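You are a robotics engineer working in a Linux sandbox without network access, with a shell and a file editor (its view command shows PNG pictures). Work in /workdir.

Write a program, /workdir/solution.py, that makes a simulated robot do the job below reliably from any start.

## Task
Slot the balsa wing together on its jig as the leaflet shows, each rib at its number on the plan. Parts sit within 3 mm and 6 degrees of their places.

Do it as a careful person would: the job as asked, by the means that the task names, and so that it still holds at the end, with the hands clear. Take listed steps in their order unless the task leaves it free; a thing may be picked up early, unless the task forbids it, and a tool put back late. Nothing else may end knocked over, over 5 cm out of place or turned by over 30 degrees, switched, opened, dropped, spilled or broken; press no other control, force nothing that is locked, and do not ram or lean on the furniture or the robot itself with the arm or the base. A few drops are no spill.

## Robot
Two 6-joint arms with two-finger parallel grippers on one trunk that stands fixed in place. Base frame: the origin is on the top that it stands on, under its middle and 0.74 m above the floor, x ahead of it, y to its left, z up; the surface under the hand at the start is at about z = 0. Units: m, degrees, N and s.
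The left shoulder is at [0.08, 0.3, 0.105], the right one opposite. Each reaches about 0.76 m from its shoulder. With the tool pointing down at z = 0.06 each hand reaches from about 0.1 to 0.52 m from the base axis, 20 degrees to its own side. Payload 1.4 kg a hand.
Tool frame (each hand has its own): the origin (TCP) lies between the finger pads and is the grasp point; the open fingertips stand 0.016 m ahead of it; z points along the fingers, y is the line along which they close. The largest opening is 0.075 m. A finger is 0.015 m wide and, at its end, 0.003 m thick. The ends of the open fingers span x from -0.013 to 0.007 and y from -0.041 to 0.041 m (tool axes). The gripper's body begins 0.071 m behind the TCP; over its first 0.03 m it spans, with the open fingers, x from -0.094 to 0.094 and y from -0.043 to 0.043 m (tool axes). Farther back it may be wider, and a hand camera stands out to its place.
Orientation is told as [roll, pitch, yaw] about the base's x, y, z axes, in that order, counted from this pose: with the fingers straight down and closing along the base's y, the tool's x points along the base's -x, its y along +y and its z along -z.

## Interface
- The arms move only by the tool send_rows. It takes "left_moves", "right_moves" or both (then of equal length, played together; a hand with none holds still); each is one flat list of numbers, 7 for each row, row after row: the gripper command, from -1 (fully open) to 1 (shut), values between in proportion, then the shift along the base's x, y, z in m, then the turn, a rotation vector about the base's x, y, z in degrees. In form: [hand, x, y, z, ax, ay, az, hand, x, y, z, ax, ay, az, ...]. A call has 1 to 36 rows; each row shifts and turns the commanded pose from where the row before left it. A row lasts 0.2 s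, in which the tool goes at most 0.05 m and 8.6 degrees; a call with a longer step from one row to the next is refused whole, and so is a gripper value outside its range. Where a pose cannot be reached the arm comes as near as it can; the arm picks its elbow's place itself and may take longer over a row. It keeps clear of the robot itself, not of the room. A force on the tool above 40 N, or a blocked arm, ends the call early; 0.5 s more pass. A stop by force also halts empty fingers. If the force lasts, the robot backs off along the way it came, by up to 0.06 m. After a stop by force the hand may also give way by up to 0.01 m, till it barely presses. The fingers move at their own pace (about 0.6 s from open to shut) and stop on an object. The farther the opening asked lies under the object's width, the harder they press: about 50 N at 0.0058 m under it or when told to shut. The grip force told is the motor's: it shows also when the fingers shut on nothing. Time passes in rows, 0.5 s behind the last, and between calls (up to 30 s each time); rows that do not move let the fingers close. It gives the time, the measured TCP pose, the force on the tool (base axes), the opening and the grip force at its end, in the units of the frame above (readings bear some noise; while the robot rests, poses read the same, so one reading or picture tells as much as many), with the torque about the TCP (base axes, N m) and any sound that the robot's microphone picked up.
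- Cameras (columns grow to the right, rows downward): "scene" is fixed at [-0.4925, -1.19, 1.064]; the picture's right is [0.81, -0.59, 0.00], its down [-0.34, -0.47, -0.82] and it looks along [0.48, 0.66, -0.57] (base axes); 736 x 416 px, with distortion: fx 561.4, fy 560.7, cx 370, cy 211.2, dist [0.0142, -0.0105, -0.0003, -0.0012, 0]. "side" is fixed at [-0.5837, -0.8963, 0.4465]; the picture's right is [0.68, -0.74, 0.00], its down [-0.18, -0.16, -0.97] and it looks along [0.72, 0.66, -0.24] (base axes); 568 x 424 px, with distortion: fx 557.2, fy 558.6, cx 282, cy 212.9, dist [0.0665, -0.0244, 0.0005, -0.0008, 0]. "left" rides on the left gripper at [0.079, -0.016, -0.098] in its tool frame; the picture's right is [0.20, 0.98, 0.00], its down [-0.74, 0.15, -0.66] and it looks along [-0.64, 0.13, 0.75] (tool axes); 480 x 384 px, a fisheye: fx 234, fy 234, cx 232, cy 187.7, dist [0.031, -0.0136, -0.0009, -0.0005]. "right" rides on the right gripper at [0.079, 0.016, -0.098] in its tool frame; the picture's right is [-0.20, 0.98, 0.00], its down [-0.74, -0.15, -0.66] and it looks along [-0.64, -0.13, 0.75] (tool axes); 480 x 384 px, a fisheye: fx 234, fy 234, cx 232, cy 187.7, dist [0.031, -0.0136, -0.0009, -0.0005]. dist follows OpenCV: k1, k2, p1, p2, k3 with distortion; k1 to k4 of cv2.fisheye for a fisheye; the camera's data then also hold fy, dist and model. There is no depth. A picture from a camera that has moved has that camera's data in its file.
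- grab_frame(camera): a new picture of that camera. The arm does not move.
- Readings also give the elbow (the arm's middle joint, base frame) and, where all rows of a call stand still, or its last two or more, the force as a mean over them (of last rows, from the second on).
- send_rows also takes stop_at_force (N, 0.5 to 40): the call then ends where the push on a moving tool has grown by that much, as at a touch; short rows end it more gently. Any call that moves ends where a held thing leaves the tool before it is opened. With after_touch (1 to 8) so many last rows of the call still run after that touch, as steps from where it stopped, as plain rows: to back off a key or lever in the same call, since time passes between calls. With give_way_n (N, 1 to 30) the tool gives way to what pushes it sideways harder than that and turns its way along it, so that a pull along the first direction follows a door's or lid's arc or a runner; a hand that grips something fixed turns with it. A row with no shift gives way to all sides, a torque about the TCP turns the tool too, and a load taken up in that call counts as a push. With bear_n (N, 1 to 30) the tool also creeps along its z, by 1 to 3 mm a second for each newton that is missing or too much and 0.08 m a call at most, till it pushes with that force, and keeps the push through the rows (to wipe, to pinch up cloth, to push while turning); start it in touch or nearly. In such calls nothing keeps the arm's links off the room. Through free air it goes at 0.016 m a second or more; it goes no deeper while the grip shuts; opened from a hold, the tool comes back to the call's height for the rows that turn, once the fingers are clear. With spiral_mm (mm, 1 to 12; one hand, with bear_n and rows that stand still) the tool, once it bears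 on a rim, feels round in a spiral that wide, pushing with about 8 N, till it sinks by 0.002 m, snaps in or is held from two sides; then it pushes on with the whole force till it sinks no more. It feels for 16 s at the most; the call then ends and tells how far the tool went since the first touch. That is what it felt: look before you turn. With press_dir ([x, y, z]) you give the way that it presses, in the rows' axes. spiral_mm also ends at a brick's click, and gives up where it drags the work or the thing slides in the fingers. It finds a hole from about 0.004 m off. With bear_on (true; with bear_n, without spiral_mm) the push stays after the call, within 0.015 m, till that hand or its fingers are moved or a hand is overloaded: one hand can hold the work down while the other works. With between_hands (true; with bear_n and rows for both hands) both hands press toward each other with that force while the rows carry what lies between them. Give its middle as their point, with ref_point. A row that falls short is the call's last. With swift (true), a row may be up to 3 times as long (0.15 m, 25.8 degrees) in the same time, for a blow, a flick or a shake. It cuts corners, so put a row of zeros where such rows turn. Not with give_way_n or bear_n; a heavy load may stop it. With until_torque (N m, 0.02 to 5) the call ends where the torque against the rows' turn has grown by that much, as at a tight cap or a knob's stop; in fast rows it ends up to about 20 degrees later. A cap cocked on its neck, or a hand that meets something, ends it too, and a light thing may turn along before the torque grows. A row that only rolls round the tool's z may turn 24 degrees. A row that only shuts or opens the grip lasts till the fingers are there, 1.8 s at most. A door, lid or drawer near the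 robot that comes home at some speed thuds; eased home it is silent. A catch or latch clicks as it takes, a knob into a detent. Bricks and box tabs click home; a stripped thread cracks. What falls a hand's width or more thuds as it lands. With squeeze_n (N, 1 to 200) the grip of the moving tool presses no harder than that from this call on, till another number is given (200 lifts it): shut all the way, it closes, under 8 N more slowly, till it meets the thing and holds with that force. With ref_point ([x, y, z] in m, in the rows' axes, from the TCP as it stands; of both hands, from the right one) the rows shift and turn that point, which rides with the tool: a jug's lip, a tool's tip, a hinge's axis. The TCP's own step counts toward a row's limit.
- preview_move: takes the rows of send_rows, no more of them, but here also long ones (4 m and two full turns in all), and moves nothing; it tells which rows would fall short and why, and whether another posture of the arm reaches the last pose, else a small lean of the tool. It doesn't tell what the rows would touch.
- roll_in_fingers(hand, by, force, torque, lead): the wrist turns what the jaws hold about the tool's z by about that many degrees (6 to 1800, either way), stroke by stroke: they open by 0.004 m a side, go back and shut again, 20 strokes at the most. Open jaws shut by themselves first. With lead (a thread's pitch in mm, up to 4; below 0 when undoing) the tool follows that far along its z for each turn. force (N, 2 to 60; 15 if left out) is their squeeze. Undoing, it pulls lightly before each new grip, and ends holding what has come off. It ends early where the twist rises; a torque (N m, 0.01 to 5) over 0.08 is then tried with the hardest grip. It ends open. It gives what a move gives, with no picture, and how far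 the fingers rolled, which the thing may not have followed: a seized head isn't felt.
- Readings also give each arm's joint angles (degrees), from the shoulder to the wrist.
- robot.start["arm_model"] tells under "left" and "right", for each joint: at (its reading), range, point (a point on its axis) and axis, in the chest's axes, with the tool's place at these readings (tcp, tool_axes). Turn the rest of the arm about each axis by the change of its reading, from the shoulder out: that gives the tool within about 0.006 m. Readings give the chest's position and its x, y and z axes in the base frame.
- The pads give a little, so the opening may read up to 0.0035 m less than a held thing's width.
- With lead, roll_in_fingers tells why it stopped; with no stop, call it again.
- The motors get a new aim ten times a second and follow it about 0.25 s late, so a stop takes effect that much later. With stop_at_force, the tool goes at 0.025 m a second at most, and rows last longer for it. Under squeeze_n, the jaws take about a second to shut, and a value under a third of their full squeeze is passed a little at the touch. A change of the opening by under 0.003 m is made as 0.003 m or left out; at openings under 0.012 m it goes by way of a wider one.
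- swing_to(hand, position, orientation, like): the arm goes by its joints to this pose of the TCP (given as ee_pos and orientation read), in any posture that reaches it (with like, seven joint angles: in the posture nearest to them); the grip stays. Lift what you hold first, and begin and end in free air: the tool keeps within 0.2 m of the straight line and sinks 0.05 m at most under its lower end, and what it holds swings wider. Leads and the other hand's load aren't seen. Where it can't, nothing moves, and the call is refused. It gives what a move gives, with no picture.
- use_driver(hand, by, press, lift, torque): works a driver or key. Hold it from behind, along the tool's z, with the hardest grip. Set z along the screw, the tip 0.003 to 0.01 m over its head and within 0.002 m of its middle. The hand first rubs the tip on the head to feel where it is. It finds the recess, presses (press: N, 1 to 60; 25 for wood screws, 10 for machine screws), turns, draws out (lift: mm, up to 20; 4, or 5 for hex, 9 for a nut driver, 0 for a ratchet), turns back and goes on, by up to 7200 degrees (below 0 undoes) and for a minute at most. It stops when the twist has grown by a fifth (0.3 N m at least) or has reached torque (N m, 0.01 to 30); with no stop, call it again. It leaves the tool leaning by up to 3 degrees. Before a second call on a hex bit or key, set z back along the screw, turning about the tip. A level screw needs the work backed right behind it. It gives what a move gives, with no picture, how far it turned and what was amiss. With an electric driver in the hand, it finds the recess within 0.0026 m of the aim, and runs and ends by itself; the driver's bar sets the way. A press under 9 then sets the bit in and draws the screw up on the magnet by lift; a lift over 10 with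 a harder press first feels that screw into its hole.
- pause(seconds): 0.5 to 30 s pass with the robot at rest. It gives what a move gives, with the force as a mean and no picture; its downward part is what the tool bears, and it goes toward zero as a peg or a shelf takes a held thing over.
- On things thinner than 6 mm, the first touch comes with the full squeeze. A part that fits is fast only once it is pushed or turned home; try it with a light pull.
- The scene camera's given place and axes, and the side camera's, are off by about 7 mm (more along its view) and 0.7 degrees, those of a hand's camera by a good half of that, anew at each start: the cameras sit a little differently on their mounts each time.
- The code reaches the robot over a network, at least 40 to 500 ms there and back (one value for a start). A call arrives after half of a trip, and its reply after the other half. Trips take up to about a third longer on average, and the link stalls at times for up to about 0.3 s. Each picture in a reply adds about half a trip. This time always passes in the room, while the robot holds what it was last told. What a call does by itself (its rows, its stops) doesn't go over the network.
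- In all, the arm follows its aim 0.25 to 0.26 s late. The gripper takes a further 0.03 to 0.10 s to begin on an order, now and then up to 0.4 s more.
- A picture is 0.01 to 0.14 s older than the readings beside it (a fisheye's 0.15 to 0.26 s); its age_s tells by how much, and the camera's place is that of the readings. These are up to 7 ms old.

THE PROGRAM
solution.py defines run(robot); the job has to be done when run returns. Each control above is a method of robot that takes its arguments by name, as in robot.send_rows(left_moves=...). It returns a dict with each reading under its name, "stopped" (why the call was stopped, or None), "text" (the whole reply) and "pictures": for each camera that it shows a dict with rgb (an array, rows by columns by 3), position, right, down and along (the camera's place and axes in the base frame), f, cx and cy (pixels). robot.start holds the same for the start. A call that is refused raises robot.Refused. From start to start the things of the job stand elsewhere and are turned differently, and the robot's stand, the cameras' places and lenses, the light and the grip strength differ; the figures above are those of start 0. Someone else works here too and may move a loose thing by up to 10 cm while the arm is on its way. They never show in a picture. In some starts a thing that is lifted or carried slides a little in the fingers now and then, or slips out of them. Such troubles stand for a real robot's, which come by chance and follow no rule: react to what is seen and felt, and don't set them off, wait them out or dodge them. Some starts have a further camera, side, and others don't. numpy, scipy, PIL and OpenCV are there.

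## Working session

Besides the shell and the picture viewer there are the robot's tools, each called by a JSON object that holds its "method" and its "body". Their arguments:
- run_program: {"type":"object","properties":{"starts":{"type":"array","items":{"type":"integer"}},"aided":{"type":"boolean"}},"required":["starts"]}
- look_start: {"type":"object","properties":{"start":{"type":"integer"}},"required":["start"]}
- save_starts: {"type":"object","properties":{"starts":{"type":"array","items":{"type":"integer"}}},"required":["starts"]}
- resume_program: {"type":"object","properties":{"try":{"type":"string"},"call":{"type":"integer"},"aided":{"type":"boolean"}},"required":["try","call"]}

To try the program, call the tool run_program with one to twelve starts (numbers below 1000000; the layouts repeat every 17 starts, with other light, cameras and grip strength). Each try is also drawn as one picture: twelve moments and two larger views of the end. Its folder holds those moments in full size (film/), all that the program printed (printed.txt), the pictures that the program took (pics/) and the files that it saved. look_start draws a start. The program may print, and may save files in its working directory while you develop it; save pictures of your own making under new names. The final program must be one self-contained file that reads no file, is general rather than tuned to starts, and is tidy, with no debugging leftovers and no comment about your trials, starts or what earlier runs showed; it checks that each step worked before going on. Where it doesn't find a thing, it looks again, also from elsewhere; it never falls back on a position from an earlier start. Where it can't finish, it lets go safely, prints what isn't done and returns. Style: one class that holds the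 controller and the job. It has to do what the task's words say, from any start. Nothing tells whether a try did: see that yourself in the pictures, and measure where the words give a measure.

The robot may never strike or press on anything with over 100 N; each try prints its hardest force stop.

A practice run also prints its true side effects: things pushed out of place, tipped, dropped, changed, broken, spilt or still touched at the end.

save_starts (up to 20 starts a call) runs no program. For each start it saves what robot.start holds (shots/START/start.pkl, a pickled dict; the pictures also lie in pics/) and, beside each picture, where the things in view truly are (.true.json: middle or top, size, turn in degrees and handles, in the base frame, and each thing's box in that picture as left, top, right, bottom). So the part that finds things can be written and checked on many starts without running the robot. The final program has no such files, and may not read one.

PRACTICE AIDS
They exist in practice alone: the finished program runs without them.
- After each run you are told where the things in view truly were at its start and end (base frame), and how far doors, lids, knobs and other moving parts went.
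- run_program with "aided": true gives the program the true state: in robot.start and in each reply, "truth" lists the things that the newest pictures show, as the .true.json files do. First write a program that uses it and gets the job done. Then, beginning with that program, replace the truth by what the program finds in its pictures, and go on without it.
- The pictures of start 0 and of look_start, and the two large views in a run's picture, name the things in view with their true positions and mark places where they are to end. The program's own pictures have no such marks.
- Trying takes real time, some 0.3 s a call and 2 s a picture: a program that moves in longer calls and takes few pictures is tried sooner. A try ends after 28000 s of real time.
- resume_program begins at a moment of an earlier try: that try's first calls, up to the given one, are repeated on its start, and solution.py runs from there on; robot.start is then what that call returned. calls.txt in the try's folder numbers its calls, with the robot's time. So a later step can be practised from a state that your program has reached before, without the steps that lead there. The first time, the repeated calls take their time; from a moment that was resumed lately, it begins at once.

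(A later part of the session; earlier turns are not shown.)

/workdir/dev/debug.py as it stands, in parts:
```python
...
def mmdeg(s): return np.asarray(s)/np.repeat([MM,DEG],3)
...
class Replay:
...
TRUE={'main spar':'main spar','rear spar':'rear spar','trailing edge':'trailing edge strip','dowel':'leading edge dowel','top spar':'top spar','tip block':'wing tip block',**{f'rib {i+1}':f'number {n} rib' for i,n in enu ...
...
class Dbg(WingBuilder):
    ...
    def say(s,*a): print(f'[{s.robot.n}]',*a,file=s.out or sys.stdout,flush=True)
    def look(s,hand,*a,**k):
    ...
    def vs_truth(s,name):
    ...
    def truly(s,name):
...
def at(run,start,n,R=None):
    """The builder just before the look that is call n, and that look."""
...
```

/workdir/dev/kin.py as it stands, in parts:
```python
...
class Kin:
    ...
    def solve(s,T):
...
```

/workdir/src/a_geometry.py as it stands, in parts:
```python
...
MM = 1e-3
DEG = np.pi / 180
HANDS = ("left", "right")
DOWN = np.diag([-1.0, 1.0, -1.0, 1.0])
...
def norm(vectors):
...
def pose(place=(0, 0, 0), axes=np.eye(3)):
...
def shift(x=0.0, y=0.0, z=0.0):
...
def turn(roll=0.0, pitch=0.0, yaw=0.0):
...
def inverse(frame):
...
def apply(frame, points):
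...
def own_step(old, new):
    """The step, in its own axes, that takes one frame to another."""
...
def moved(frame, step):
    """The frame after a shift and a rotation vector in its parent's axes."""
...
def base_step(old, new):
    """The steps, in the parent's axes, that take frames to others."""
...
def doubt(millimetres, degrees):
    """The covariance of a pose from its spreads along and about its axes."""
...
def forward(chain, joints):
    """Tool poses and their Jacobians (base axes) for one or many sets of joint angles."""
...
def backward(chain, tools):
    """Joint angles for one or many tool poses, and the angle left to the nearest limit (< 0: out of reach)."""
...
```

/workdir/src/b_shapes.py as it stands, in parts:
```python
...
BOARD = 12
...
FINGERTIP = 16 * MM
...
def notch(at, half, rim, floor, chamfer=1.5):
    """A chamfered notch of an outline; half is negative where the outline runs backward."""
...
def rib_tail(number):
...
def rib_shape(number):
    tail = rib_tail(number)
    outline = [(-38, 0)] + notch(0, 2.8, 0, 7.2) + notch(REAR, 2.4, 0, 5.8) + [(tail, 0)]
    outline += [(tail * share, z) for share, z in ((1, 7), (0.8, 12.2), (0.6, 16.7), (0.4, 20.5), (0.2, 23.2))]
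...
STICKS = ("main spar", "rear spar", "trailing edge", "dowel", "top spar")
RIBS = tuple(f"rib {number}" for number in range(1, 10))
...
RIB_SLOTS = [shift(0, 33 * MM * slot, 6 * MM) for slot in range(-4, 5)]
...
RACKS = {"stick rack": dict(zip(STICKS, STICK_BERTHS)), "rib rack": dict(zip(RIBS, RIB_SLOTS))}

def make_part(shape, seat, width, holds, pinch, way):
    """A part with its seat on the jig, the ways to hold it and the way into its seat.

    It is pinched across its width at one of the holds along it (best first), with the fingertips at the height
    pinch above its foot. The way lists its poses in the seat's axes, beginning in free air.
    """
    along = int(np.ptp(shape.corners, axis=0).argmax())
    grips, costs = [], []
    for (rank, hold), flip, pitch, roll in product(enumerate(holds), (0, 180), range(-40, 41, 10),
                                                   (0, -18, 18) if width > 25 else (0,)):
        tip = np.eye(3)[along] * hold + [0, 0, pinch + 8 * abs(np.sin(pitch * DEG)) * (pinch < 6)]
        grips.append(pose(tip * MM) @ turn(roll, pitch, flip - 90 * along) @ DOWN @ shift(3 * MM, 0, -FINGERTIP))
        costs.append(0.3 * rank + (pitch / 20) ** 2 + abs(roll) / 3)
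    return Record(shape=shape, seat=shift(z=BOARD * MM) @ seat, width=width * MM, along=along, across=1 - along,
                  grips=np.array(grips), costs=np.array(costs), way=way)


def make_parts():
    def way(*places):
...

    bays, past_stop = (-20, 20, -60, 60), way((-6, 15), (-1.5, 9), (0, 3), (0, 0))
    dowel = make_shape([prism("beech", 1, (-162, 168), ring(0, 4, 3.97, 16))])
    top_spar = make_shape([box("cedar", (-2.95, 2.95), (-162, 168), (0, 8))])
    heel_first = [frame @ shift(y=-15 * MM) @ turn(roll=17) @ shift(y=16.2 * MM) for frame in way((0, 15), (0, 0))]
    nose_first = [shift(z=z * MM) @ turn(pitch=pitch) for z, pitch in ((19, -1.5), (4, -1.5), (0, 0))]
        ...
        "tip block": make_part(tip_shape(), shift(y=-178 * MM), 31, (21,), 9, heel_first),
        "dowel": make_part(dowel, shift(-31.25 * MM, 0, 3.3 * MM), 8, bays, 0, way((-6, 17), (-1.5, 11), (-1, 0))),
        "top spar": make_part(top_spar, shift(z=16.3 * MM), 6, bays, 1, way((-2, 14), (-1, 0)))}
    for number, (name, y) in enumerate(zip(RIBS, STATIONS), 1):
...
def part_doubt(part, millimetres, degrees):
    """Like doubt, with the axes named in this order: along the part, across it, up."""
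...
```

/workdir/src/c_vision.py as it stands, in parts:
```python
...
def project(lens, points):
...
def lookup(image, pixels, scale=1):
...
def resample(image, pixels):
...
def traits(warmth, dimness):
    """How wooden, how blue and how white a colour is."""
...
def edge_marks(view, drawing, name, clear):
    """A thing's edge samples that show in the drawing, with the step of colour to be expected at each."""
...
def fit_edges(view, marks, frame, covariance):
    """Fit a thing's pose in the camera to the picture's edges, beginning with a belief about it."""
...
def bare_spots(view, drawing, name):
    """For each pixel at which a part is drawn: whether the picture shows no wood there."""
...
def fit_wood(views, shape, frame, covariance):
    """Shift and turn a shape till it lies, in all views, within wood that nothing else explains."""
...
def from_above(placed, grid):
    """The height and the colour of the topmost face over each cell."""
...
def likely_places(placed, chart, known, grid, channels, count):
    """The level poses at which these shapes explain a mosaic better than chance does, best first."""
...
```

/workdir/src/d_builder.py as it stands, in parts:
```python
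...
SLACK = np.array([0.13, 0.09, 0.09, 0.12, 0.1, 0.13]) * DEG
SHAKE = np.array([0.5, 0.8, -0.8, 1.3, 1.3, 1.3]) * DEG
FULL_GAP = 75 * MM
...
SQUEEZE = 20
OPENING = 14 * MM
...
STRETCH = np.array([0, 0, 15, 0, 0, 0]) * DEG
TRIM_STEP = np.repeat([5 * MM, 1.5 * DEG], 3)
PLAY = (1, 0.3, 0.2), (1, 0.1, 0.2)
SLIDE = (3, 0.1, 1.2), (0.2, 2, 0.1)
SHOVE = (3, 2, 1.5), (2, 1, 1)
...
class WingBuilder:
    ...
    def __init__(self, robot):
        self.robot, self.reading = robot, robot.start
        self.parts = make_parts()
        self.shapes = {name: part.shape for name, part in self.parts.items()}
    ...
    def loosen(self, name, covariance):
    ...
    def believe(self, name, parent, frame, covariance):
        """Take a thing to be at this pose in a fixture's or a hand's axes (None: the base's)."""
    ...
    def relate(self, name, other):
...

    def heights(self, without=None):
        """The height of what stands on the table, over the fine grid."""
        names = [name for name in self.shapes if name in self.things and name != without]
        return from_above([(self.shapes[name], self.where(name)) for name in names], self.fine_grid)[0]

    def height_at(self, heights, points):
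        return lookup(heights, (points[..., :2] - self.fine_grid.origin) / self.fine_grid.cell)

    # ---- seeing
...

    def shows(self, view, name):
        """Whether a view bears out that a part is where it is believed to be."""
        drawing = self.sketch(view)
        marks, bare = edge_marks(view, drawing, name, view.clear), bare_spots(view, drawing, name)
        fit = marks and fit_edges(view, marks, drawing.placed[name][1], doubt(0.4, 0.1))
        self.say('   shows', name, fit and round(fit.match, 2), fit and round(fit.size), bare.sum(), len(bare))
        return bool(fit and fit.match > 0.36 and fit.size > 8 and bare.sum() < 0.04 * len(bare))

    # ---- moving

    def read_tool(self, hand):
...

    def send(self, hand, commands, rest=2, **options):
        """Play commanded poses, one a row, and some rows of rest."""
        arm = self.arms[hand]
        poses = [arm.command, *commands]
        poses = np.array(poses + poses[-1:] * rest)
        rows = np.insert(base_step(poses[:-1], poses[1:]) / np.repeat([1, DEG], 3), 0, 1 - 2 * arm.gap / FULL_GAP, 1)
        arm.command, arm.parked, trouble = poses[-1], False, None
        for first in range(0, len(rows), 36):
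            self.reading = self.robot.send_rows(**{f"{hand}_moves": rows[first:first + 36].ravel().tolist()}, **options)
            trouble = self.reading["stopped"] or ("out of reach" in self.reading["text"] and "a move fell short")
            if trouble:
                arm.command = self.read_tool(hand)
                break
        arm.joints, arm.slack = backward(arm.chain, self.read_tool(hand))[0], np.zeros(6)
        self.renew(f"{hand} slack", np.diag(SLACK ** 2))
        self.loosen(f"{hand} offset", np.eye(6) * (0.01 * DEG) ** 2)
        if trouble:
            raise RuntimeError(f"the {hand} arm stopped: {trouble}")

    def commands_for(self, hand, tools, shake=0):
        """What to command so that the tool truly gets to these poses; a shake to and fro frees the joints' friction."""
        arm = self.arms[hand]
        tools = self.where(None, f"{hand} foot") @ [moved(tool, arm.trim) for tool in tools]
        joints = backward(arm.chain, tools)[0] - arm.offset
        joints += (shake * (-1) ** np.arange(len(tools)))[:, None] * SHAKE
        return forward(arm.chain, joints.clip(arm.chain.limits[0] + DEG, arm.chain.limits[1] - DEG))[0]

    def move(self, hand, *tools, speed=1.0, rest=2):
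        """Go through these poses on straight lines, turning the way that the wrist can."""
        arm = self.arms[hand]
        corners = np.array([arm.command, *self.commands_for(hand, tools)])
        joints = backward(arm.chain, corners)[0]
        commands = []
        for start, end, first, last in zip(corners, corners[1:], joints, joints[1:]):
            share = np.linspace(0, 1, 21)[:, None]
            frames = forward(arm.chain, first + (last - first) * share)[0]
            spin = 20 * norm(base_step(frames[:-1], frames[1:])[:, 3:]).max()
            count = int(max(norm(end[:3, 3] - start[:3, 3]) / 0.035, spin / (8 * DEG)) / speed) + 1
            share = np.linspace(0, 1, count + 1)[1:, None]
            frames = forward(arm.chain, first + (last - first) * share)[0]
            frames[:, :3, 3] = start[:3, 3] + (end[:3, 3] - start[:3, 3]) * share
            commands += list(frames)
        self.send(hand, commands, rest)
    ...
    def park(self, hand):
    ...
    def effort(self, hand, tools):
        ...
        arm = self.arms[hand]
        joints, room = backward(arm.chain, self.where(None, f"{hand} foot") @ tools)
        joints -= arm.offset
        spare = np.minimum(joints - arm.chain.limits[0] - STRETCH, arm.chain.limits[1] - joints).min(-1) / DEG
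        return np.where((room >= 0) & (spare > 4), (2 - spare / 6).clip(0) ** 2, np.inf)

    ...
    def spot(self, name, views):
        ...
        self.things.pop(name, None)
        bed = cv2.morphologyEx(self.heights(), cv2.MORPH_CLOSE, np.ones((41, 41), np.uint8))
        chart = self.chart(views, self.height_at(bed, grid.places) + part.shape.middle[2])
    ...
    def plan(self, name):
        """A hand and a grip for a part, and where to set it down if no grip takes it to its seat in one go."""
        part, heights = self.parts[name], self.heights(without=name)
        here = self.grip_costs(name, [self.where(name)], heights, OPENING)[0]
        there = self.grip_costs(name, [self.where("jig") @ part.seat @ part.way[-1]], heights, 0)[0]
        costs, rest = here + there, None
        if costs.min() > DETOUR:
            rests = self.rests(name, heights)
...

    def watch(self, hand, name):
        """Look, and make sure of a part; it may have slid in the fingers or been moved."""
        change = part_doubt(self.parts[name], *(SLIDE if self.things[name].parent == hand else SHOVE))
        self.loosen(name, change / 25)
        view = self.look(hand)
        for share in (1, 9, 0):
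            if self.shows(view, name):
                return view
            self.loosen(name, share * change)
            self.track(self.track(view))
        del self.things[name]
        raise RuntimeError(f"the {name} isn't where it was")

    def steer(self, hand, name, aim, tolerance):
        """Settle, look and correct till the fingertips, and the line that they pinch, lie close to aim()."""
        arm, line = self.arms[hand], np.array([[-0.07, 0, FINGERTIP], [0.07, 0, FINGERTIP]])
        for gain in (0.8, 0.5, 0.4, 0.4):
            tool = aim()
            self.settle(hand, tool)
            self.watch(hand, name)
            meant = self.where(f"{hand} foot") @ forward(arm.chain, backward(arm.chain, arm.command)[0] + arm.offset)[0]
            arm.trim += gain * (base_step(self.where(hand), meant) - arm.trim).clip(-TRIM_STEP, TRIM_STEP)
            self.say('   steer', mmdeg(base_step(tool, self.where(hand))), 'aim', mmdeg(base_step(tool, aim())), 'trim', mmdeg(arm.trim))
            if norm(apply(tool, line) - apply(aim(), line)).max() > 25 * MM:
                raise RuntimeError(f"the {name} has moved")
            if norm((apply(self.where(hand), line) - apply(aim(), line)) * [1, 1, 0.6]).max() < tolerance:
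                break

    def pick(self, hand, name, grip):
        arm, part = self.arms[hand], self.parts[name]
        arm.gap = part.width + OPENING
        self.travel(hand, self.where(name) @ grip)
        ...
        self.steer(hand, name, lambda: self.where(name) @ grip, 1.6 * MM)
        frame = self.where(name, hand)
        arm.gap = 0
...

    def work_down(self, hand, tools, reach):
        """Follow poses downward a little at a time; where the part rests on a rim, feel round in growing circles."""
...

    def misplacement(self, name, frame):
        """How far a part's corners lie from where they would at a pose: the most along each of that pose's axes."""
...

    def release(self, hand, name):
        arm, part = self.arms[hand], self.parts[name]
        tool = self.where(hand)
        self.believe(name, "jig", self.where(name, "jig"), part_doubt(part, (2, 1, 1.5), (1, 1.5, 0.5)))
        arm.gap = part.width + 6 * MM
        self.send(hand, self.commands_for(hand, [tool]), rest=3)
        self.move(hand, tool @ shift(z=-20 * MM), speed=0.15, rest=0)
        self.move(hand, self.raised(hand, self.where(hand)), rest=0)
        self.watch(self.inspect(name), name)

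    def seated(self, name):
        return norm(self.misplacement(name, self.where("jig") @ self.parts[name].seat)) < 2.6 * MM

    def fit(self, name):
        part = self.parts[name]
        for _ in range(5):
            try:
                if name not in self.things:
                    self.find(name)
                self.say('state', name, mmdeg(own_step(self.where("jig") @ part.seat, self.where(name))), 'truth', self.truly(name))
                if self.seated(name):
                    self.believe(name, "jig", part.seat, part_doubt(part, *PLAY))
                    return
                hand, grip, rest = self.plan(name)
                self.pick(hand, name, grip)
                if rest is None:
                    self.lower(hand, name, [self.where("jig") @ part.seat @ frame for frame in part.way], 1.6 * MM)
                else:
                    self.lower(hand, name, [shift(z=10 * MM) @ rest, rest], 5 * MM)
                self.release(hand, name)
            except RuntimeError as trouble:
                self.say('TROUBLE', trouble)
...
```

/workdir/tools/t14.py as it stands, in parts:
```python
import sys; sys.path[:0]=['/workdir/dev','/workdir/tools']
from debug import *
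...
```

```bash
cd /workdir && cp -r src /tmp/src_before && cat > /tmp/e1.py <<'E'
import sys; sys.path.insert(0,'/workdir/tools')
from ed import *
# shapes
sub(B,'outline = [(-38, 0)] + notch(0, 2.8','outline = [(-38, 4.5), (-35, 0)] + notch(0, 2.8')
defn(B,'make_part','''
def make_part(shape, seat, width, holds, pinch, way):
    """A part with its seat on the jig, the ways to hold it and the way into its seat.

    It is pinched across its width at one of the holds along it (best first), with the fingertips at the height
    pinch above its foot. The way lists its poses in the seat's axes, beginning in free air.
    """
    size = np.ptp(shape.corners, axis=0)
    along, grips, costs, askew = int(size.argmax()), [], [], []
    for (rank, hold), flip, pitch, roll in product(enumerate(holds), (0, 180), range(-40, 41, 10),
                                                   (0, -18, 18) if width > 25 else (0,)):
        tip = np.eye(3)[along] * hold + [0, 0, pinch + 8 * abs(np.sin(pitch * DEG)) * (pinch < 6)]
        grips.append(pose(tip * MM) @ turn(roll, pitch, flip - 90 * along) @ DOWN @ shift(3 * MM, 0, -FINGERTIP))
        costs.append(0.3 * rank + (pitch / 20) ** 2 + abs(roll) / 3)
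        askew.append(roll != 0)
    return Record(shape=shape, seat=shift(z=BOARD * MM) @ seat, width=width * MM, length=size.max(), along=along,
                  across=1 - along, grips=np.array(grips), costs=np.array(costs), askew=np.array(askew), way=way)
''')
sub(B,'way((-6, 15), (-1.5, 9), (0, 3), (0, 0))','way((-5, 16), (1, 11), (0.8, 3), (0, 0))')
sub(B,'for frame in way((0, 15), (0, 0))]','for frame in way((-0.5, 17), (0.6, 7), (1.2, 0))]')
sub(B,'''    heel_first = [frame @ shift(y=-15 * MM) @ turn(roll=17) @ shift(y=16.2 * MM) for''','''    heel_first = [frame @ shift(y=-16.2 * MM) @ turn(roll=17) @ shift(y=16.2 * MM)
                  for''')
sub(B,'way((-6, 17), (-1.5, 11), (-1, 0))','way((-5, 18), (-4, 16), (0.8, 14), (0.3, 10), (0, 0))')
sub(B,'way((-2, 14), (-1, 0))','way((-1, 13), (-0.7, 0))')

# builder
sub(D,'''TRIM_STEP = np.repeat([5 * MM, 1.5 * DEG], 3)
''','''TRIM_STEP = np.repeat([6 * MM, 2 * DEG], 3)
LEAN = np.array([2.5 * MM, 2.5 * MM, 0, 0, 0, 0.6 * DEG])
FREE_LANE = (-0.12, 0.23)
''')
defn(D,'heights','''
    def heights(self, without=None):
        """The height of what stands on the table, over the fine grid; the leaflet leans back behind the jig."""
        names = [name for name in self.shapes if name in self.things and name != without]
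        heights = from_above([(self.shapes[name], self.where(name)) for name in names], self.fine_grid)[0]
        x, y, _ = np.moveaxis(apply(self.where(None, "jig"), np.dstack([self.fine_grid.places, heights])), -1, 0)
        return np.maximum(heights, 2 * (x - 0.245) * (abs(y) < 0.24), dtype=np.float32)
''')
defn(D,'shows','''
    def shows(self, view, name):
        """Whether a view bears out that a part is where it is believed to be."""
        drawing = self.sketch(view)
        marks, bare = edge_marks(view, drawing, name, view.clear), bare_spots(view, drawing, name)
        fit = marks and fit_edges(view, marks, drawing.placed[name][1], doubt(0.4, 0.1))
        self.say('   shows', name, fit and round(fit.match, 2), fit and round(fit.size), bare.sum(), len(bare))
        return bool(fit and fit.match > 0.36 and fit.size > 8
                    and bare.sum() * self.parts[name].length < 16 * MM * len(bare))
''')
defn(D,'send','''
    def send(self, hand, commands, rest=2, **options):
        """Play commanded poses, one a row, and some rows of rest."""
        arm = self.arms[hand]
        poses = [arm.command, *commands]
        poses = np.array(poses + poses[-1:] * rest)
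        rows = np.insert(base_step(poses[:-1], poses[1:]) / np.repeat([1, DEG], 3), 0, 1 - 2 * arm.gap / FULL_GAP, 1)
        for first in range(0, len(rows), 36):
            self.reading = self.robot.send_rows(**{f"{hand}_moves": rows[first:first + 36].ravel().tolist()}, **options)
            arm.command, arm.parked = poses[:first + 37][-1], False
            self.note_joints(hand)
            trouble = self.reading["stopped"] or ("out of reach" in self.reading["text"] and "a move fell short")
            if trouble:
                arm.command = moved(self.read_tool(hand), arm.trim)
                raise RuntimeError(f"the {hand} arm stopped: {trouble}")

    def note_joints(self, hand):
        """Read an arm's joints; the farther they have turned, the less is left of what was known of their slack."""
        arm, block = self.arms[hand], self.blocks[f"{hand} slack"]
        earlier, arm.joints = arm.joints, backward(arm.chain, self.read_tool(hand))[0]
        kept = 0.94 * np.exp(-abs(arm.joints - earlier).max() / (40 * DEG))
        arm.slack *= kept
        self.covariance[block] *= kept
        self.covariance[:, block] *= kept
        self.loosen(f"{hand} slack", np.diag(SLACK ** 2) * (1 - kept ** 2))
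        self.loosen(f"{hand} offset", np.eye(6) * (0.01 * DEG) ** 2)
''')
defn(D,'commands_for','''
    def commands_for(self, hand, tools, shake=0):
        """What to command so that the tool truly gets to these poses; a shake frees the joints' friction."""
        arm = self.arms[hand]
        joints = backward(arm.loose_chain, self.where(None, f"{hand} foot") @ tools)[0] - arm.offset - arm.slack
        joints += (shake * (-1) ** np.arange(len(tools)))[:, None] * SHAKE
        return within_reach(arm.chain, np.array([moved(tool, arm.trim) for tool in forward(arm.chain, joints)[0]]))
''')
defn(D,'move','''
    def move(self, hand, *tools, speed=1.0, rest=2):
        """Go through these poses on straight lines, turning the way that the wrist can."""
        arm, commands = self.arms[hand], []
        corners = np.array([arm.command, *self.commands_for(hand, tools)])
        joints, share = backward(arm.chain, corners)[0], np.linspace(0, 1, 200)[:, None]
        for start, end, first, last in zip(corners, corners[1:], joints, joints[1:]):
            frames = forward(arm.chain, first + (last - first) * share)[0]
            frames[:, :3, 3] = start[:3, 3] + (end[:3, 3] - start[:3, 3]) * share
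            frames = within_reach(arm.chain, frames)
            steps = base_step(frames[:-1], frames[1:])
            rows = np.cumsum(np.maximum(norm(steps[:, :3]) / 0.035, norm(steps[:, 3:]) / (7 * DEG))) / speed
            commands += list(frames[1:][np.searchsorted(rows, np.linspace(0, rows[-1], int(rows[-1]) + 2)[1:])])
        self.send(hand, commands, rest)
''')
defn(D,'travel','''
    def in_lane(self, hand, tool):
        """A pose shifted to where the hand and its load can turn between the robot and the leaflet."""
        jig, middle, radius = self.where("jig"), tool[:3, 3], 0.06
        for name in self.carried_by(hand):
            middle = apply(tool @ self.things[name].frame, self.shapes[name].middle)
            radius = self.parts[name].length / 2
        x = apply(inverse(jig), middle)[0]
        return pose(jig[:3, 0] * (np.clip(x, FREE_LANE[0] + radius, FREE_LANE[1] - radius) - x)) @ tool

    def travel(self, hand, tool):
        """Go over everything to above a pose, with the other arm out of the way."""
        self.park(HANDS[hand == HANDS[0]])
        start, end = self.raised(hand, self.where(hand)), self.raised(hand, tool)
        far = norm(base_step(start, end) / np.repeat([0.05, 15 * DEG], 3)) > 1
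        self.move(hand, start, *[self.in_lane(hand, corner) for corner in (start, end) if far], end)
''')
sub(D,'''        joints, room = backward(arm.chain, self.where(None, f"{hand} foot") @ tools)
''','''        joints, reached = backward(arm.loose_chain, self.where(None, f"{hand} foot") @ tools)
''')
sub(D,'np.where((room >= 0) & (spare > 4)','np.where(reached & (spare > 4)')
sub(D,'''        joints -= arm.offset
        spare = np.minimum(joints - arm.chain.limits[0] - STRETCH, arm.chain.limits[1] - joints).min(-1) / DEG
''','''        both = np.array([joints, joints - arm.offset])
        spare = np.minimum(both - arm.chain.limits[0] - STRETCH, arm.chain.limits[1] - both).min(-1)[1] / DEG
''')
E
grep -n "offset" runs/011_start0/dbg.txt | head -3; cat runs/011_start0/printed.txt | tail -3; cat > tools/t15.py <<'E'
import sys,re; sys.path[:0]=['/workdir/dev','/workdir/tools']
from debug import *
for run,st in ((11,0),(11,7),(11,12),(9,1),(9,2),(9,5),(9,10),(9,16)):
    R=Replay(run,st); d=R.snaps[max(R.snaps)]
    print(run,st,max(R.snaps),[(d['arms'][h]['offset']/DEG).round(1) for h in HANDS])
R=Replay(11,0)
for n in sorted(R.calls):
    e=R.calls[n]
    if 'squeeze_n' in e['args']:
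        h='left' if 'left_moves' in e['args'] else 'right'
        print(n,h[0],[round(R.calls[k]['r'][h+'_finger_gap']*1e3,1) for k in (n,n+1,n+2,n+3) if R.calls[k]['kind']=='send_rows'],end='; ')
E
python tools/t15.py
```

```text
    raise LookupError(f"the {name} doesn't go into its seat")
LookupError: the tip block doesn't go into its seat
calls 794 sim 1549.3 cpu 175 wall 2095
11 0 794 [array([-0.5,  0.4,  0.4,  2.1, -2.3,  2. ]), array([0.5, 0.8, 0.1, 2.5, 1.4, 1.4])]
11 7 404 [array([ 0.4,  0.6,  0.9, -1.3, -0.6, -0.9]), array([-0.9,  0.5,  0.5,  1.1, -1.3,  1.8])]
11 12 177 [array([ 1.9,  0.3, -0. , -0.4,  0.6, -3.9]), array([-1.5,  0.4, -0.3,  4.3, -0.5, -0.5])]
9 1 34 [array([ 1.7,  0.4, -0.6, -1.1,  0.2,  2.7]), array([-1.5,  0.4,  0.1,  2.5,  2. ,  1.2])]
9 2 34 [array([ 0.3,  0.6, -1.1, -3.2, -1.4,  0.8]), array([-1.7,  1. , -0.7, -0.4, -1.3, -0.4])]
9 5 34 [array([ 0.5,  0.6, -0.7,  1.7, -0.3, -1.5]), array([ 0.2,  0.2,  0. ,  2.1,  1.3, -1.1])]
9 10 34 [array([-0.1,  0.4, -0.2,  1.6, -0.6, -0.8]), array([-0.4,  0.1,  0.2,  1.3, -1. , -2.8])]
9 16 34 [array([ 0. ,  0.7, -0.5, -2.3, -1.9, -4.8]), array([ 0.8,  0.4,  0.1, -2.7,  2.1, -1.5])]
61 r [4.3, 4.3, 4.3, 4.3]; 120 l [4.3, 4.3, 4.3, 4.3]; 154 l [3.2, 3.2, 3.2, 3.2]; 183 l [21.2, 21.2, 21.2, 21.2]; 271 r [2.6, 2.6, 2.6, 2.6]; 299 r [2.6, 2.6, 2.6, 2.6]; 336 l [2.6, 2.6, 2.6, 2.6]; 363 l [2.6, 2.6, 2.6, 2.6]; 391 r [2.6, 2.6, 2.6, 2.6]; 418 r [2.6, 2.6, 2.6, 2.6]; 456 r [2.6, 2.6, 2.6, 2.6]; 487 r [2.6, 2.6, 2.6, 2.6]; 515 r [2.6, 2.6, 2.6, 2.6]; 542 r [2.6, 2.6, 2.6, 2.6]; 573 r [2.6, 2.6, 2.6, 2.6]; 601 r [2.6, 2.6, 2.6, 2.6]; 629 r [2.6, 2.6, 2.6, 2.6]; 690 r [2.6, 2.6, 2.6, 2.6]; 750 r [30.4, 30.4, 30.4, 30.4]; 
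```

```bash
cd /workdir && sed -i 's/arm.loose_chain/arm.chain/' /tmp/e1.py && python - <<'E'
s=open('/tmp/e1.py').read()
s=s[:s.index("sub(D,'''        joints -= arm.offset\n        spare")]
s+=r'''
sub(A,"""one or many tool poses, and the angle left to the nearest limit (< 0: out of reach).""","""one or many tool poses, and whether they get there; they may lie a little past the limits.""")
sub(A,"""        joints = np.clip(joints + step, *chain.limits)
    room = np.minimum(joints - chain.limits[0], chain.limits[1] - joints).min(-1)
    return joints, np.where(norm(miss) < 1e-4, room, -1.0)
""","""        joints = np.clip(joints + step, chain.limits[0] - excess, chain.limits[1] + excess)
    return joints, norm(miss) < 1e-4


def within_reach(chain, tools):
    \"\"\"These poses, or the nearest that keep every joint off its limits.\"\"\"
    return forward(chain, backward(chain, tools)[0].clip(chain.limits[0] + 2 * DEG, chain.limits[1] - 2 * DEG))[0]
""")
sub(A,"""    weight = np.array([1, 1, 1, 0.2, 0.2, 0.2])
""","""    weight, excess = np.repeat([1, 0.2], 3), np.array([10, 10, 0, 10, 0, 10]) * DEG
""")
defn(D,'number_ribs',"""
    def number_ribs(self, views):
        \"\"\"Tell the ribs in the rack apart by where their tails end. Gives those that aren't among them.\"\"\"
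        reach, wood, looks = np.arange(66, 110, 0.5), 0, 0
        line = np.stack(np.broadcast_arrays(reach, np.arange(-2, 3)[:, None], 7), -1) * MM
        for view in views:
            rack = inverse(view.camera) @ self.where("rib rack")
            pixels = project(view.lens, np.array([apply(rack @ slot, line) for slot in RIB_SLOTS]))
            clear = lookup(view.clear, pixels).all(1)
            wood, looks = wood + resample(view.traits[..., 0], pixels).max(1) * clear, looks + clear
        tails = reach[0] + (wood / looks.clip(1)).sum(1) / 2 - 1
        misses = abs(tails - rib_tail(np.arange(1, 10))[:, None]).clip(0, 3)
        slots = linear_sum_assignment(misses)[1]
        self.say('tails', slots, tails[slots] - rib_tail(np.arange(1, 10)))
        for name, slot in zip(RIBS, slots):
            self.believe(name, "rib rack", RIB_SLOTS[slot], part_doubt(self.parts[name], *PLAY))
        return [name for name, miss, slot in zip(RIBS, misses, slots) if miss[slot] > 2.5]
""")
sub(D,"""                if rack == "rib rack":
                    self.number_ribs(views)
                absent = [name for name in RACKS[rack] if not any(self.shows(view, name) for view in views)]
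""","""                unmatched = self.number_ribs(views) if rack == "rib rack" else []
                absent = [name for name in RACKS[rack]
                          if name in unmatched or not any(self.shows(view, name) for view in views)]
""")
defn(D,'spot',"""
    def try_part(self, views, name, frame):
        \"\"\"Fit a part to views from a rough pose, and score the fit; a stick is tried either way round.\"\"\"
        part, views, trials = self.parts[name], self.best_views(views, name, frame), []
        frame = fit_wood(views[:4], part.shape, frame, part_doubt(part, (20, 5, 6), (0.3, 3, 3)))
        trials = [self.try_place(views[:2], {name: np.eye(4)}, frame, part_doubt(part, (3, 1.5, 1.5), (1, 1, 1)))]
        if name in STICKS and trials[0].match > 0.25:
            first, middle = trials.pop().frame, shift(*part.shape.middle)
            for frame in (first, first @ middle @ turn(yaw=180) @ inverse(middle)):
                frame = fit_wood(views[:4], part.shape, frame, part_doubt(part, (12, 0, 0), (0, 0, 0)))
                trials.append(self.try_place(views[:2], {name: np.eye(4)}, frame, doubt(1.5, 0.7)))
        for trial in trials:
            bare = np.concatenate([[1]] + [fit.bare for fit in trial.fits])
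            trial.score = trial.size * (trial.match - 0.3) - bare.sum() / 10
            trial.good = trial.match > 0.45 and trial.size > 30 and bare.mean() * part.length < 16 * MM
            self.say('   cand', name, round(trial.score, 1), (trial.frame[:3, 3] * 1e3).round(), round(np.arctan2(trial.frame[1, 0], trial.frame[0, 0]) / DEG), round(trial.match, 2), round(trial.size), bare.sum(), len(bare))
        return [trial for trial in trials if trial.good]

    def spot(self, name, views):
        \"\"\"Seek a part in the wood that no other part explains: where it is believed to be, or else all over.\"\"\"
        part, grid = self.parts[name], self.coarse_grid
        guesses = [self.where(name)] if name in self.things else []
        self.things.pop(name, None)
        bed = cv2.morphologyEx(self.heights().clip(0, 0.04), cv2.MORPH_CLOSE, np.ones((41, 41), np.uint8))
        chart = self.chart(views, self.height_at(bed, grid.places) + part.shape.middle[2])
        guesses = guesses or [shift(z=np.percentile(self.height_at(bed, apply(frame, part.shape.corners)), 70)) @ frame
                              for frame in likely_places([(part.shape, np.eye(4))], *chart, grid, [0], 5)]
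        trials = [trial for frame in guesses for trial in self.try_part(views, name, frame)]
        if trials:
            best = max(trials, key=lambda trial: trial.score)
            self.believe(name, None, best.frame, part_doubt(part, (1.5, 1, 1), (1, 0.7, 0.7)))
        return bool(trials)
""")
'''
open('/tmp/e1.py','w').write(s)
E
python /tmp/e1.py && cat > /tmp/e2.py <<'E'
import sys; sys.path.insert(0,'/workdir/tools')
from ed import *
defn(D,'heights','''
    def heights(self, without=None):
        """The height of what stands on the table, over the fine grid."""
        names = [name for name in self.shapes if name in self.things and name != without]
        return from_above([(self.shapes[name], self.where(name)) for name in names], self.fine_grid)[0]

    def obstacles(self, name):
        """The heights of all but this part, and of the room left for the leaflet that leans back behind the jig."""
        heights = self.heights(without=name)
        x, y, _ = np.moveaxis(apply(self.where(None, "jig"), np.dstack([self.fine_grid.places, heights])), -1, 0)
        return np.maximum(heights, 2 * (x - 0.245) * (abs(y) < 0.24), dtype=np.float32)
''')
sub(D,'self.heights().clip(0, 0.04)','self.heights()')
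sub(D,'part, views, trials = self.parts[name], self.best_views(views, name, frame), []','part, views = self.parts[name], self.best_views(views, name, frame)')
sub(D,'part, heights = self.parts[name], self.heights(without=name)','part, heights = self.parts[name], self.obstacles(name)')
sub(D,'''        costs, rest = here + there, None
''','''        there[:, part.askew] = np.inf
        costs, rest = here + there, None
''')
defn(D,'watch','''
    def watch(self, hand, name):
        """Look, and make sure of a part; it may have slid in the fingers or been moved."""
        held = self.things[name].parent == hand
        change = part_doubt(self.parts[name], *(SLIDE if held else SHOVE))
        self.loosen(name, change / 25)
        view = self.look(hand)
        for share in (1, 9, 0):
            if self.shows(view, name):
                return view
            self.loosen(name, share * change)
            self.track(self.track(view))
        if not held:
            del self.things[name]
        raise RuntimeError(f"the {name} isn't where it was")
''')
defn(D,'steer','''
    def steer(self, hand, name, aim, tolerance):
        """Settle, look and correct till the fingertips, and the line that they pinch, lie close to aim()."""
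        arm, line = self.arms[hand], np.array([[-0.07, 0, FINGERTIP], [0.07, 0, FINGERTIP]])
        for gain in (0.8, 0.6, 0.5, 0.4, 0.4):
            tool = aim()
            self.settle(hand, tool)
            arm.trim += gain * (base_step(self.read_tool(hand), arm.command) - arm.trim).clip(-TRIM_STEP, TRIM_STEP)
            self.watch(hand, name)
            self.say('   steer', mmdeg(base_step(tool, self.where(hand))), 'aim', mmdeg(base_step(tool, aim())), 'trim', mmdeg(arm.trim))
            if norm(apply(tool, line) - apply(aim(), line)).max() > 25 * MM:
                raise RuntimeError(f"the {name} has moved")
            miss = norm((apply(self.where(hand), line) - apply(aim(), line)) * [1, 1, 0.6]).max()
            if miss < tolerance:
                break
        if miss > 2.5 * tolerance:
            raise RuntimeError(f"the {hand} hand doesn't get to where the {name} needs it")
''')
defn(D,'pick','''
    def holds(self, hand, name):
        return self.arms[hand].gap == 0 and abs(self.reading[f"{hand}_finger_gap"] - self.parts[name].width) < \\
            1.8 * MM + 0.1 * self.parts[name].width

    def pick(self, hand, name, grip):
        arm, part = self.arms[hand], self.parts[name]
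        arm.gap = part.width + OPENING
        self.travel(hand, self.where(name) @ grip)
        self.steer(hand, name, lambda: self.raised(hand, self.where(name) @ grip), 5 * MM)
        self.steer(hand, name, lambda: self.where(name) @ grip, 1.6 * MM)
        frame, opening = self.where(name, hand), arm.gap
        arm.gap = 0
        self.send(hand, [], rest=6, squeeze_n=SQUEEZE)
        self.say('   gap', self.reading[hand + '_finger_gap'] / MM)
        if not self.holds(hand, name):
            del self.things[name]
            raise RuntimeError(f"the fingers haven't got the {name}")
        across = frame[:3, part.across]
        twist = np.cross(across, [0, np.sign(across[1]), 0])
        frame = moved(shift(z=FINGERTIP), np.r_[0, 0, 0, twist]) @ shift(z=-FINGERTIP) @ frame
        frame[1, 3] = 0
        self.believe(name, hand, frame, part_doubt(part, (0.7, 0.3, 0.5), (0.5 + abs(twist[0]) / DEG / 2, 0.3, 0.3)))
        tool = self.where(hand)
        self.send(hand, self.commands_for(hand, [shift(z=z * MM) @ tool for z in range(2, 22, 3)], 0.5), rest=0)
        self.move(hand, self.raised(hand, tool), speed=0.5, rest=0)
        if not self.holds(hand, name):
            raise RuntimeError(f"the {name} has left the fingers")
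''')
defn(D,'work_down','''
    def follow(self, hand, name, descent, level):
        """Go to a level on a held part's way and learn from the sideways lag. Gives the height and the lag."""
        arm, reach = self.arms[hand], self.parts[name].length / 2
        tools = np.array(descent.way[::-1]) @ inverse(self.things[name].frame)
        steps = base_step(np.broadcast_to(tools[0], tools.shape), tools)

        def on_way(height):
            step = np.array([np.interp(height, steps[:, 2], column) for column in steps.T])
            return np.r_[step[:2], height, step[3:]] + descent.probe

        path = [moved(tools[0], on_way(height) + descent.lean)
                for height in np.interp(range(6), [-1, 2], [descent.level, level])]
        self.send(hand, self.commands_for(hand, path, np.array([0.6, 0.6, 0.6, 0.5, 0.25, 0])), rest=0)
        step = base_step(tools[0], self.where(hand))
        lag = on_way(max(level, step[2] - MM)) - step
        descent.level, descent.lean = level, (descent.lean + 0.5 * lag).clip(-LEAN, LEAN)
        self.say('     down', round(level / MM, 1), mmdeg(step), 'lean', mmdeg(descent.lean)[[0, 1, 5]], self.reading[hand + '_contact_force'][2])
        return step[2], norm(lag[:2]) + abs(lag[5]) * reach

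    def sink(self, hand, name, descent):
        """Line a held part up and let it down a little at a time. Gives the height at which it rests."""
        for _ in range(3):
            height, lag = self.follow(hand, name, descent, descent.level - 0.7 * MM)
            if lag < 0.9 * MM:
                break
        stalls = 0
        while height > 0.6 * MM and stalls < 2:
            earlier = height
            height = self.follow(hand, name, descent, max(height - (3.3 + 1.5 * stalls) * MM, -2.5 * MM))[0]
            stalls = stalls + 1 if earlier - height < 0.6 * MM else 0
        return height
''')
defn(D,'lower','''
    def lower(self, hand, name, way, attempts):
        """Bring a held part down along its way. Where it rests on a rim: lift it, look, and try a little aside."""
        part, random = self.parts[name], np.random.default_rng(int(self.reading["time_s"]))

        def start():
            return way[0] @ inverse(self.things[name].frame)

        self.travel(hand, start())
        self.loosen(name, part_doubt(part, (3, 0, 0.3), (0, 0.3, 0)))
        before = self.things[name].frame
        self.watch(hand, name)
        self.say('   held', mmdeg(own_step(before, self.things[name].frame)))
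        self.steer(hand, name, start, 2 * MM)
        top = way[0][2, 3] - way[-1][2, 3]
        descent = Record(way=way, level=top, lean=np.zeros(6))
        for attempt in range(attempts):
            descent.probe = random.normal(size=6) * [1, 1, 0, 0, 0, 2 / part.length] * min(attempt, 5) * 0.13 * MM
            height = self.sink(hand, name, descent)
            done = height < 1.6 * MM or attempt == attempts - 1
            self.follow(hand, name, descent, height - MM if done else min(height + 4.5 * MM, top + 4.5 * MM))
            self.watch(hand, name)
            self.say('   lowered', round(height / MM, 1), 'probe', mmdeg(descent.probe)[[0, 1, 5]], 'part', mmdeg(own_step(way[-1], self.where(name))), 'in hand', mmdeg(own_step(before, self.things[name].frame)))
            if done and self.where(hand)[2, 3] - (way[-1] @ inverse(self.things[name].frame))[2, 3] < 2.2 * MM:
                break
''')
defn(D,'release','''
    def release(self, hand, name):
        """Open a little, for the next part may be close, and draw the fingers out along their length."""
        arm, part, tool = self.arms[hand], self.parts[name], self.where(hand)
        frame = self.where(name, "jig")
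        if norm(own_step(part.seat @ part.way[-1], frame)[:3]) < 3 * MM:
            frame = frame @ inverse(part.way[-1])
        self.believe(name, "jig", frame, part_doubt(part, (2, 1, 1.5), (1, 1.5, 0.5)))
        arm.gap = part.width + (3 if name == "tip block" else 8) * MM
        self.send(hand, self.commands_for(hand, [tool]), rest=3)
        self.move(hand, tool @ shift(z=-20 * MM), speed=0.15, rest=0)
        self.move(hand, self.raised(hand, self.where(hand)), rest=0)

    def recover(self, hand):
        """After trouble: let go of what isn't truly held, rise, and find out anew how the arm trails its command."""
        arm = self.arms[hand]
        for name in self.carried_by(hand):
            if not self.holds(hand, name):
                del self.things[name]
        if not self.carried_by(hand):
            arm.gap = min(FULL_GAP, max(arm.gap, self.reading[f"{hand}_finger_gap"] + OPENING * (arm.gap == 0)))
        for _ in range(3):
            try:
                self.send(hand, [], rest=3)
                self.move(hand, self.raised(hand, self.where(hand)), speed=0.3)
                self.settle(hand, shift(z=15 * MM) @ self.in_lane(hand, self.raised(hand, self.where(hand))))
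                arm.command = moved(self.read_tool(hand), arm.trim)
                return
            except self.troubles as trouble:
                print(trouble)
''')
defn(D,'misplacement','')
defn(D,'seated','''
    def seated(self, name):
        """Whether a part lies in its seat; close to it, the notches rule out what a view leaves open sideways."""
        part = self.parts[name]
        frame, slopes = self.relate(name, "jig")
        step, covariance, guided = own_step(part.seat, frame), slopes @ self.covariance @ slopes.T, [part.across, 5]
        notched = step - covariance[:, guided] @ np.linalg.solve(covariance[np.ix_(guided, guided)], step[guided])
        free, notched = (norm(s[:3] + np.cross(s[3:], part.shape.corners)).max() for s in (step, notched))
        self.say('state', name, mmdeg(step), round(free / MM, 1), round(notched / MM, 1), 'truth', self.truly(name))
        return free < 4.5 * MM and min(free, notched) < 2.6 * MM
''')
defn(D,'fit','''
    def carry(self, hand, name, rest):
        """Take a held part to its seat, or to a rest. After trouble twice it is set down at the nearest rest."""
        part = self.parts[name]
        for _ in range(2):
            try:
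                if rest is None:
                    self.lower(hand, name, [self.where("jig") @ part.seat @ frame for frame in part.way], 9)
                else:
                    self.lower(hand, name, [shift(z=8 * MM) @ rest, rest], 1)
                return
            except self.troubles as trouble:
                self.say('TROUBLE', trouble)
                self.recover(hand)
                if name not in self.things:
                    raise
        tools = np.array(self.rests(name, self.obstacles(name))) @ inverse(self.things[name].frame)
        tool = tools[(self.effort(hand, tools) + norm(tools[:, :3, 3] - self.where(hand)[:3, 3])).argmin()]
        self.travel(hand, tool)
        self.move(hand, shift(z=2 * MM) @ tool, speed=0.15)

    def fit(self, name):
        for _ in range(10):
            try:
                if name not in self.things:
                    self.find(name)
                if self.seated(name):
                    self.believe(name, "jig", self.parts[name].seat, part_doubt(self.parts[name], *PLAY))
                    return
                hand, grip, rest = self.plan(name)
                self.pick(hand, name, grip)
                self.carry(hand, name, rest)
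                self.release(hand, name)
                self.watch(self.inspect(name), name)
            except self.troubles as trouble:
                self.say('TROUBLE', trouble)
                print(trouble)
                for hand in HANDS:
                    if not self.arms[hand].parked:
                        self.recover(hand)
        raise LookupError(f"the {name} doesn't go into its seat")
''')
sub(D,'''        self.robot, self.reading = robot, robot.start
''','''        self.robot, self.reading, self.troubles = robot, robot.start, (RuntimeError, robot.Refused)
''')
sub(D,'frame, opening = self.where(name, hand), arm.gap','frame = self.where(name, hand)')
E
python /tmp/e2.py && ./mk && cat > tools/t16.py <<'E'
import sys,re; sys.path[:0]=['/workdir/dev','/workdir/tools']
from debug import *
R=Replay(11,0)
for l in open('/workdir/runs/011_start0/dbg.txt'):
    m=re.match(r'\[(\d+)\] state (.*?) \[(.*?)\]',l)
    if m and abs(np.array(m.group(3).split(),float)).max()<9:
        n,name=int(m.group(1)),m.group(2)
        b,h,rgb=at(0,0,n,R); b.out=open('/dev/null','w'); b.look(h); b.out=None; print(b.seated(name))
E
python tools/t16.py | paste - - | cut -c1-150
```

```text
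[111] state main spar [ 0.32 -1.32  3.95 -0.03 -0.53 -0.01] 4.3 4.3 truth (array([ 0.  , -1.  ,  3.95]), -90.0, 0, [0.016, 0.03])	False
[143] state main spar [-0.29 -0.23 -0.05 -0.05  1.54 -0.05] 0.5 0.5 truth (array([ 0.  ,  0.  , -0.05]), -90.0, 0, [0.012, 0.026])	True
[175] state rear spar [-0.08  0.15  0.15 -0.12 -0.96 -0.07] 0.7 0.5 truth (array([0.  , 1.  , 0.45]), -90.0, 0, [0.012, 0.023])	True
[202] state trailing edge [-0.23  0.43  0.14 -0.08  0.18 -0.02] 0.7 0.5 truth (array([-0.5 ,  0.5 ,  0.45]), -90.0, 0, [0.012, 0.019])	True
[291] state rib 1 [ 0.07 -0.88  0.2  -0.43 -0.71 -0.35] 2.1 1.1 truth (array([ 0.5, -0.5,  0. ]), -90.0, 0, [0.012, 0.036])	True
[324] state rib 2 [ 0.51 -0.03  2.39  1.28 -2.36 -0.59] 6.7 5.2 truth (array([-0.25, -0.5 ,  4.  ]), -91.0, 3, [0.012, 0.043])	False
[355] state rib 2 [ 0.11  1.1   1.81  1.17 -0.39  0.55] 3.3 0.7 truth (array([-0.25,  0.5 ,  0.  ]), -90.0, 0, [0.012, 0.036])	True
[382] state rib 2 [-0.33 -0.74  0.28 -0.51  0.07  0.06] 0.9 1.0 truth (array([-0.25,  0.5 ,  0.  ]), -90.0, 0, [0.012, 0.036])	True
[410] state rib 3 [ 0.57 -0.87  0.9  -0.56  0.3  -0.02] 1.5 0.9 truth (array([1. , 0.5, 0. ]), -90.0, 0, [0.012, 0.036])	True
[476] state rib 4 [-0.19 -0.89  0.75 -0.54 -0.23 -0.22] 1.7 0.7 truth (array([-0.75,  0.5 ,  0.  ]), -90.0, 0, [0.012, 0.036])	True
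[507] state rib 5 [ 0.46 -1.1   1.54 -1.56 -0.11 -0.2 ] 2.3 0.8 truth (array([0.5, 0.5, 0. ]), -90.0, 0, [0.012, 0.036])	True
[534] state rib 6 [ 0.24 -0.55  0.83 -1.78 -0.3  -0.32] 1.7 0.8 truth (array([-0.25,  0.5 ,  0.  ]), -90.0, 0, [0.012, 0.036])	True
[562] state rib 7 [-0.16 -0.69  1.17 -0.26 -0.02 -0.28] 1.6 0.5 truth (array([-0. ,  0.5,  0. ]), -90.0, 0, [0.012, 0.036])	True
[593] state rib 8 [ 0.24 -0.53  0.95 -0.59 -0.39 -0.47] 1.9 0.5 truth (array([0.25, 0.5 , 0.  ]), -90.0, 0, [0.012, 0.036])	True
[621] state rib 9 [ 0.74  1.33  1.92  1.41 -0.94  0.48] 3.7 0.8 truth (array([-0.5,  0.5,  0. ]), -90.0, 0, [0.012, 0.036])	True
[682] state rib 9 [ 0.2  -1.09  2.31 -0.14 -0.44 -0.11] 3.1 1.3 truth (array([-0.5,  0.5,  0. ]), -90.0, 0, [0.012, 0.036])	True
[709] state rib 9 [ 0.91  0.79  1.25  1.02 -0.27  0.14] 2.1 0.8 truth (array([0.5, 0.5, 0. ]), -90.0, 0, [0.012, 0.036])	True
```

```bash
cd /workdir && cat > tools/t17.py <<'E'
import sys,re; sys.path[:0]=['/workdir/dev','/workdir/tools']
from debug import *
run=int(sys.argv[1])
for st in sys.argv[2:]:
    R=Replay(run,st); b=Dbg(R); b.out=open('/tmp/o.txt','w')
    def send(hand,commands,rest=2,**o):
        while R.calls[R.n+1]['kind']=='send_rows' and hand+'_moves' in R.calls[R.n+1]['args']:
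            b.reading=R.send_rows(); b.note_joints(hand)
        b.arms[hand].parked=False
    def snap(hand,old=b.snap):
        while R.calls[R.n+1]['kind']=='send_rows':
            b.reading=R.send_rows(); b.note_joints('left' if 'left_moves' in R.calls[R.n]['args'] else 'right')
        return old(R.calls[R.n+1]['args']['camera'])
    b.send=lambda *a,**k:None; b.snap=snap; t=time.time()
    try: b.survey()
    except Exception as e: traceback.print_exc(limit=-1)
    b.out.close(); print(st,round(time.time()-t),'s'); os.system("grep -E 'cand|tails|absent' /tmp/o.txt | cut -c1-120")
    for n in ('main spar','rear spar','tip block'):
        if n in b.things: print(n,round(np.degrees(np.arctan2(*b.where(n)[1::-1,0]))-90),b.vs_truth(n),R.truth[TRUE[n]]['yaw'])
E
python tools/t17.py 11 7 0
```

```text
7 0 s
0 0 sTraceback (most recent call last):
  File "/workdir/dev/wing.py", line 803, in locate
    thing = self.things[name]
            ~~~~~~~~~~~^^^^^^
KeyError: 'jig'
Traceback (most recent call last):
  File "/workdir/dev/wing.py", line 803, in locate
    thing = self.things[name]
            ~~~~~~~~~~~^^^^^^
KeyError: 'jig'
```

```bash
cd /workdir && python - <<'E'
import sys; sys.path.insert(0,'/workdir/tools')
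from ed import *
sub(D,'far = norm(base_step','far = "jig" in self.things and norm(base_step')
E
./mk; python tools/t17.py 11 7 0
```

```text
[40] tails [5 2 7 0 4 8 1 6 3] [ 0.07  0.02 -0.36  0.37  0.25 -0.45  0.43 -0.01  0.23]
[40] absent []
[45] absent ['main spar']
[45]    cand tip block 33.2 [465.   8.   0.] 94 0.61 106 1 2033
[45]    cand tip block -23.3 [464.  54.  -3.] -88 0.22 93 160 2092
[45]    cand tip block -14.7 [460.  50.  -1.] -66 0.16 76 39 1840
[45]    cand tip block 1.5 [480.  12. -12.] 110 0.33 90 8 1747
[45]    cand tip block 33.8 [465.   8.  -0.] 94 0.62 107 1 2035
[47]    cand tip block 74.5 [466.   8.  -1.] 94 0.67 202 1 5647
[47]    cand main spar 82.7 [291. 101.  12.] 29 0.55 358 62 3945
[47]    cand main spar 42.8 [290. 103.  11.] -151 0.47 308 106 3879
[47]    cand main spar 30.5 [291. 104.  10.] -151 0.44 276 90 3487
[47]    cand main spar 81.7 [291. 101.  12.] 29 0.56 344 66 3874
[47]    cand main spar 55.5 [290. 104.  12.] -151 0.53 348 240 3642
[47]    cand main spar 82.7 [292. 100.  12.] 29 0.56 335 51 3422
[47]    cand main spar 83.4 [292. 100.  12.] 29 0.57 334 55 3421
[47]    cand main spar 58.1 [290. 103.  12.] -151 0.53 348 226 3635
[47]    cand main spar 98.5 [291. 100.  13.] 29 0.57 385 63 4013
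[47]    cand main spar 80.3 [288. 106.  12.] -151 0.54 385 128 3985
[49]    cand main spar 54.0 [292. 103.   9.] 28 0.47 362 73 4518
[49]    cand main spar 41.1 [291. 106.   8.] -152 0.44 342 82 4118
[40] tails [5 2 7 0 4 8 1 6 3] [-0.21 -0.44  0.38 -0.25 -0.15  0.16 -0.28  0.25  0.03]
[40] absent []
[45] absent ['main spar']
[45]    cand tip block 40.2 [463. -59.  -0.] 97 0.63 122 1 2304
[45]    cand tip block -32.6 [463. -15.  -6.] -87 0.14 91 181 2208
[45]    cand tip block -53.3 [458. -16.  -4.] -61 0.12 87 372 2129
[45]    cand tip block -43.7 [460. -14.  -4.] -84 0.15 105 278 2623
[45]    cand tip block 43.8 [463. -59.  -0.] 97 0.61 142 1 2714
[47]    cand tip block 76.7 [463. -59.  -0.] 97 0.66 211 1 5610
[47]    cand main spar 41.9 [270.  18.   5.] 37 0.46 283 26 2615
[47]    cand main spar 40.2 [269.  21.   4.] -143 0.49 256 78 2416
[47]    cand main spar 113.6 [266.  21.  11.] -144 0.59 421 83 4236
[47]    cand main spar 132.1 [268.  18.  11.] 36 0.61 434 36 4263
[47]    cand main spar 132.7 [268.  18.  11.] 36 0.62 430 37 4249
[47]    cand main spar 104.7 [266.  21.  10.] -144 0.58 409 77 4155
[47]    cand main spar 64.9 [269.  18.   9.] -144 0.52 319 40 3178
[47]    cand main spar 103.1 [269.  17.  10.] 36 0.59 367 21 3412
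[47]    cand main spar 64.0 [269.  18.   8.] -144 0.51 321 40 3176
[47]    cand main spar 104.9 [269.  17.  10.] 36 0.59 373 21 3423
[49]    cand main spar -9.6 [269.  19.   6.] 37 0.3 395 102 4274
[49]    cand main spar 231.3 [274.  10.  12.] -144 0.75 514 1 5574
7 31 s
main spar -62 [-2.69  4.51 -2.66] 118.0
rear spar 1 [-7.74  2.82 -0.32] 0.0
tip block 4 [-0.62  4.73 -0.47] 3.0
0 36 s
main spar -234 [10.61 -9.2   0.43] 129.0
rear spar -2 [ 19.22 -14.22  -0.24] 0.0
tip block 7 [  9.58 -17.15  -0.29] 9.0
```

```bash
cd /workdir && python tools/ov.py 11 7 2 raw 49 && cp v/m.png /tmp/a.png && python tools/ov.py 11 0 2 raw 49 && python -c "
import cv2,numpy as np
cv2.imwrite('v/m.png',np.hstack([cv2.imread('/tmp/a.png'),cv2.imread('v/m.png')]))"
```

```text
(no output)
```

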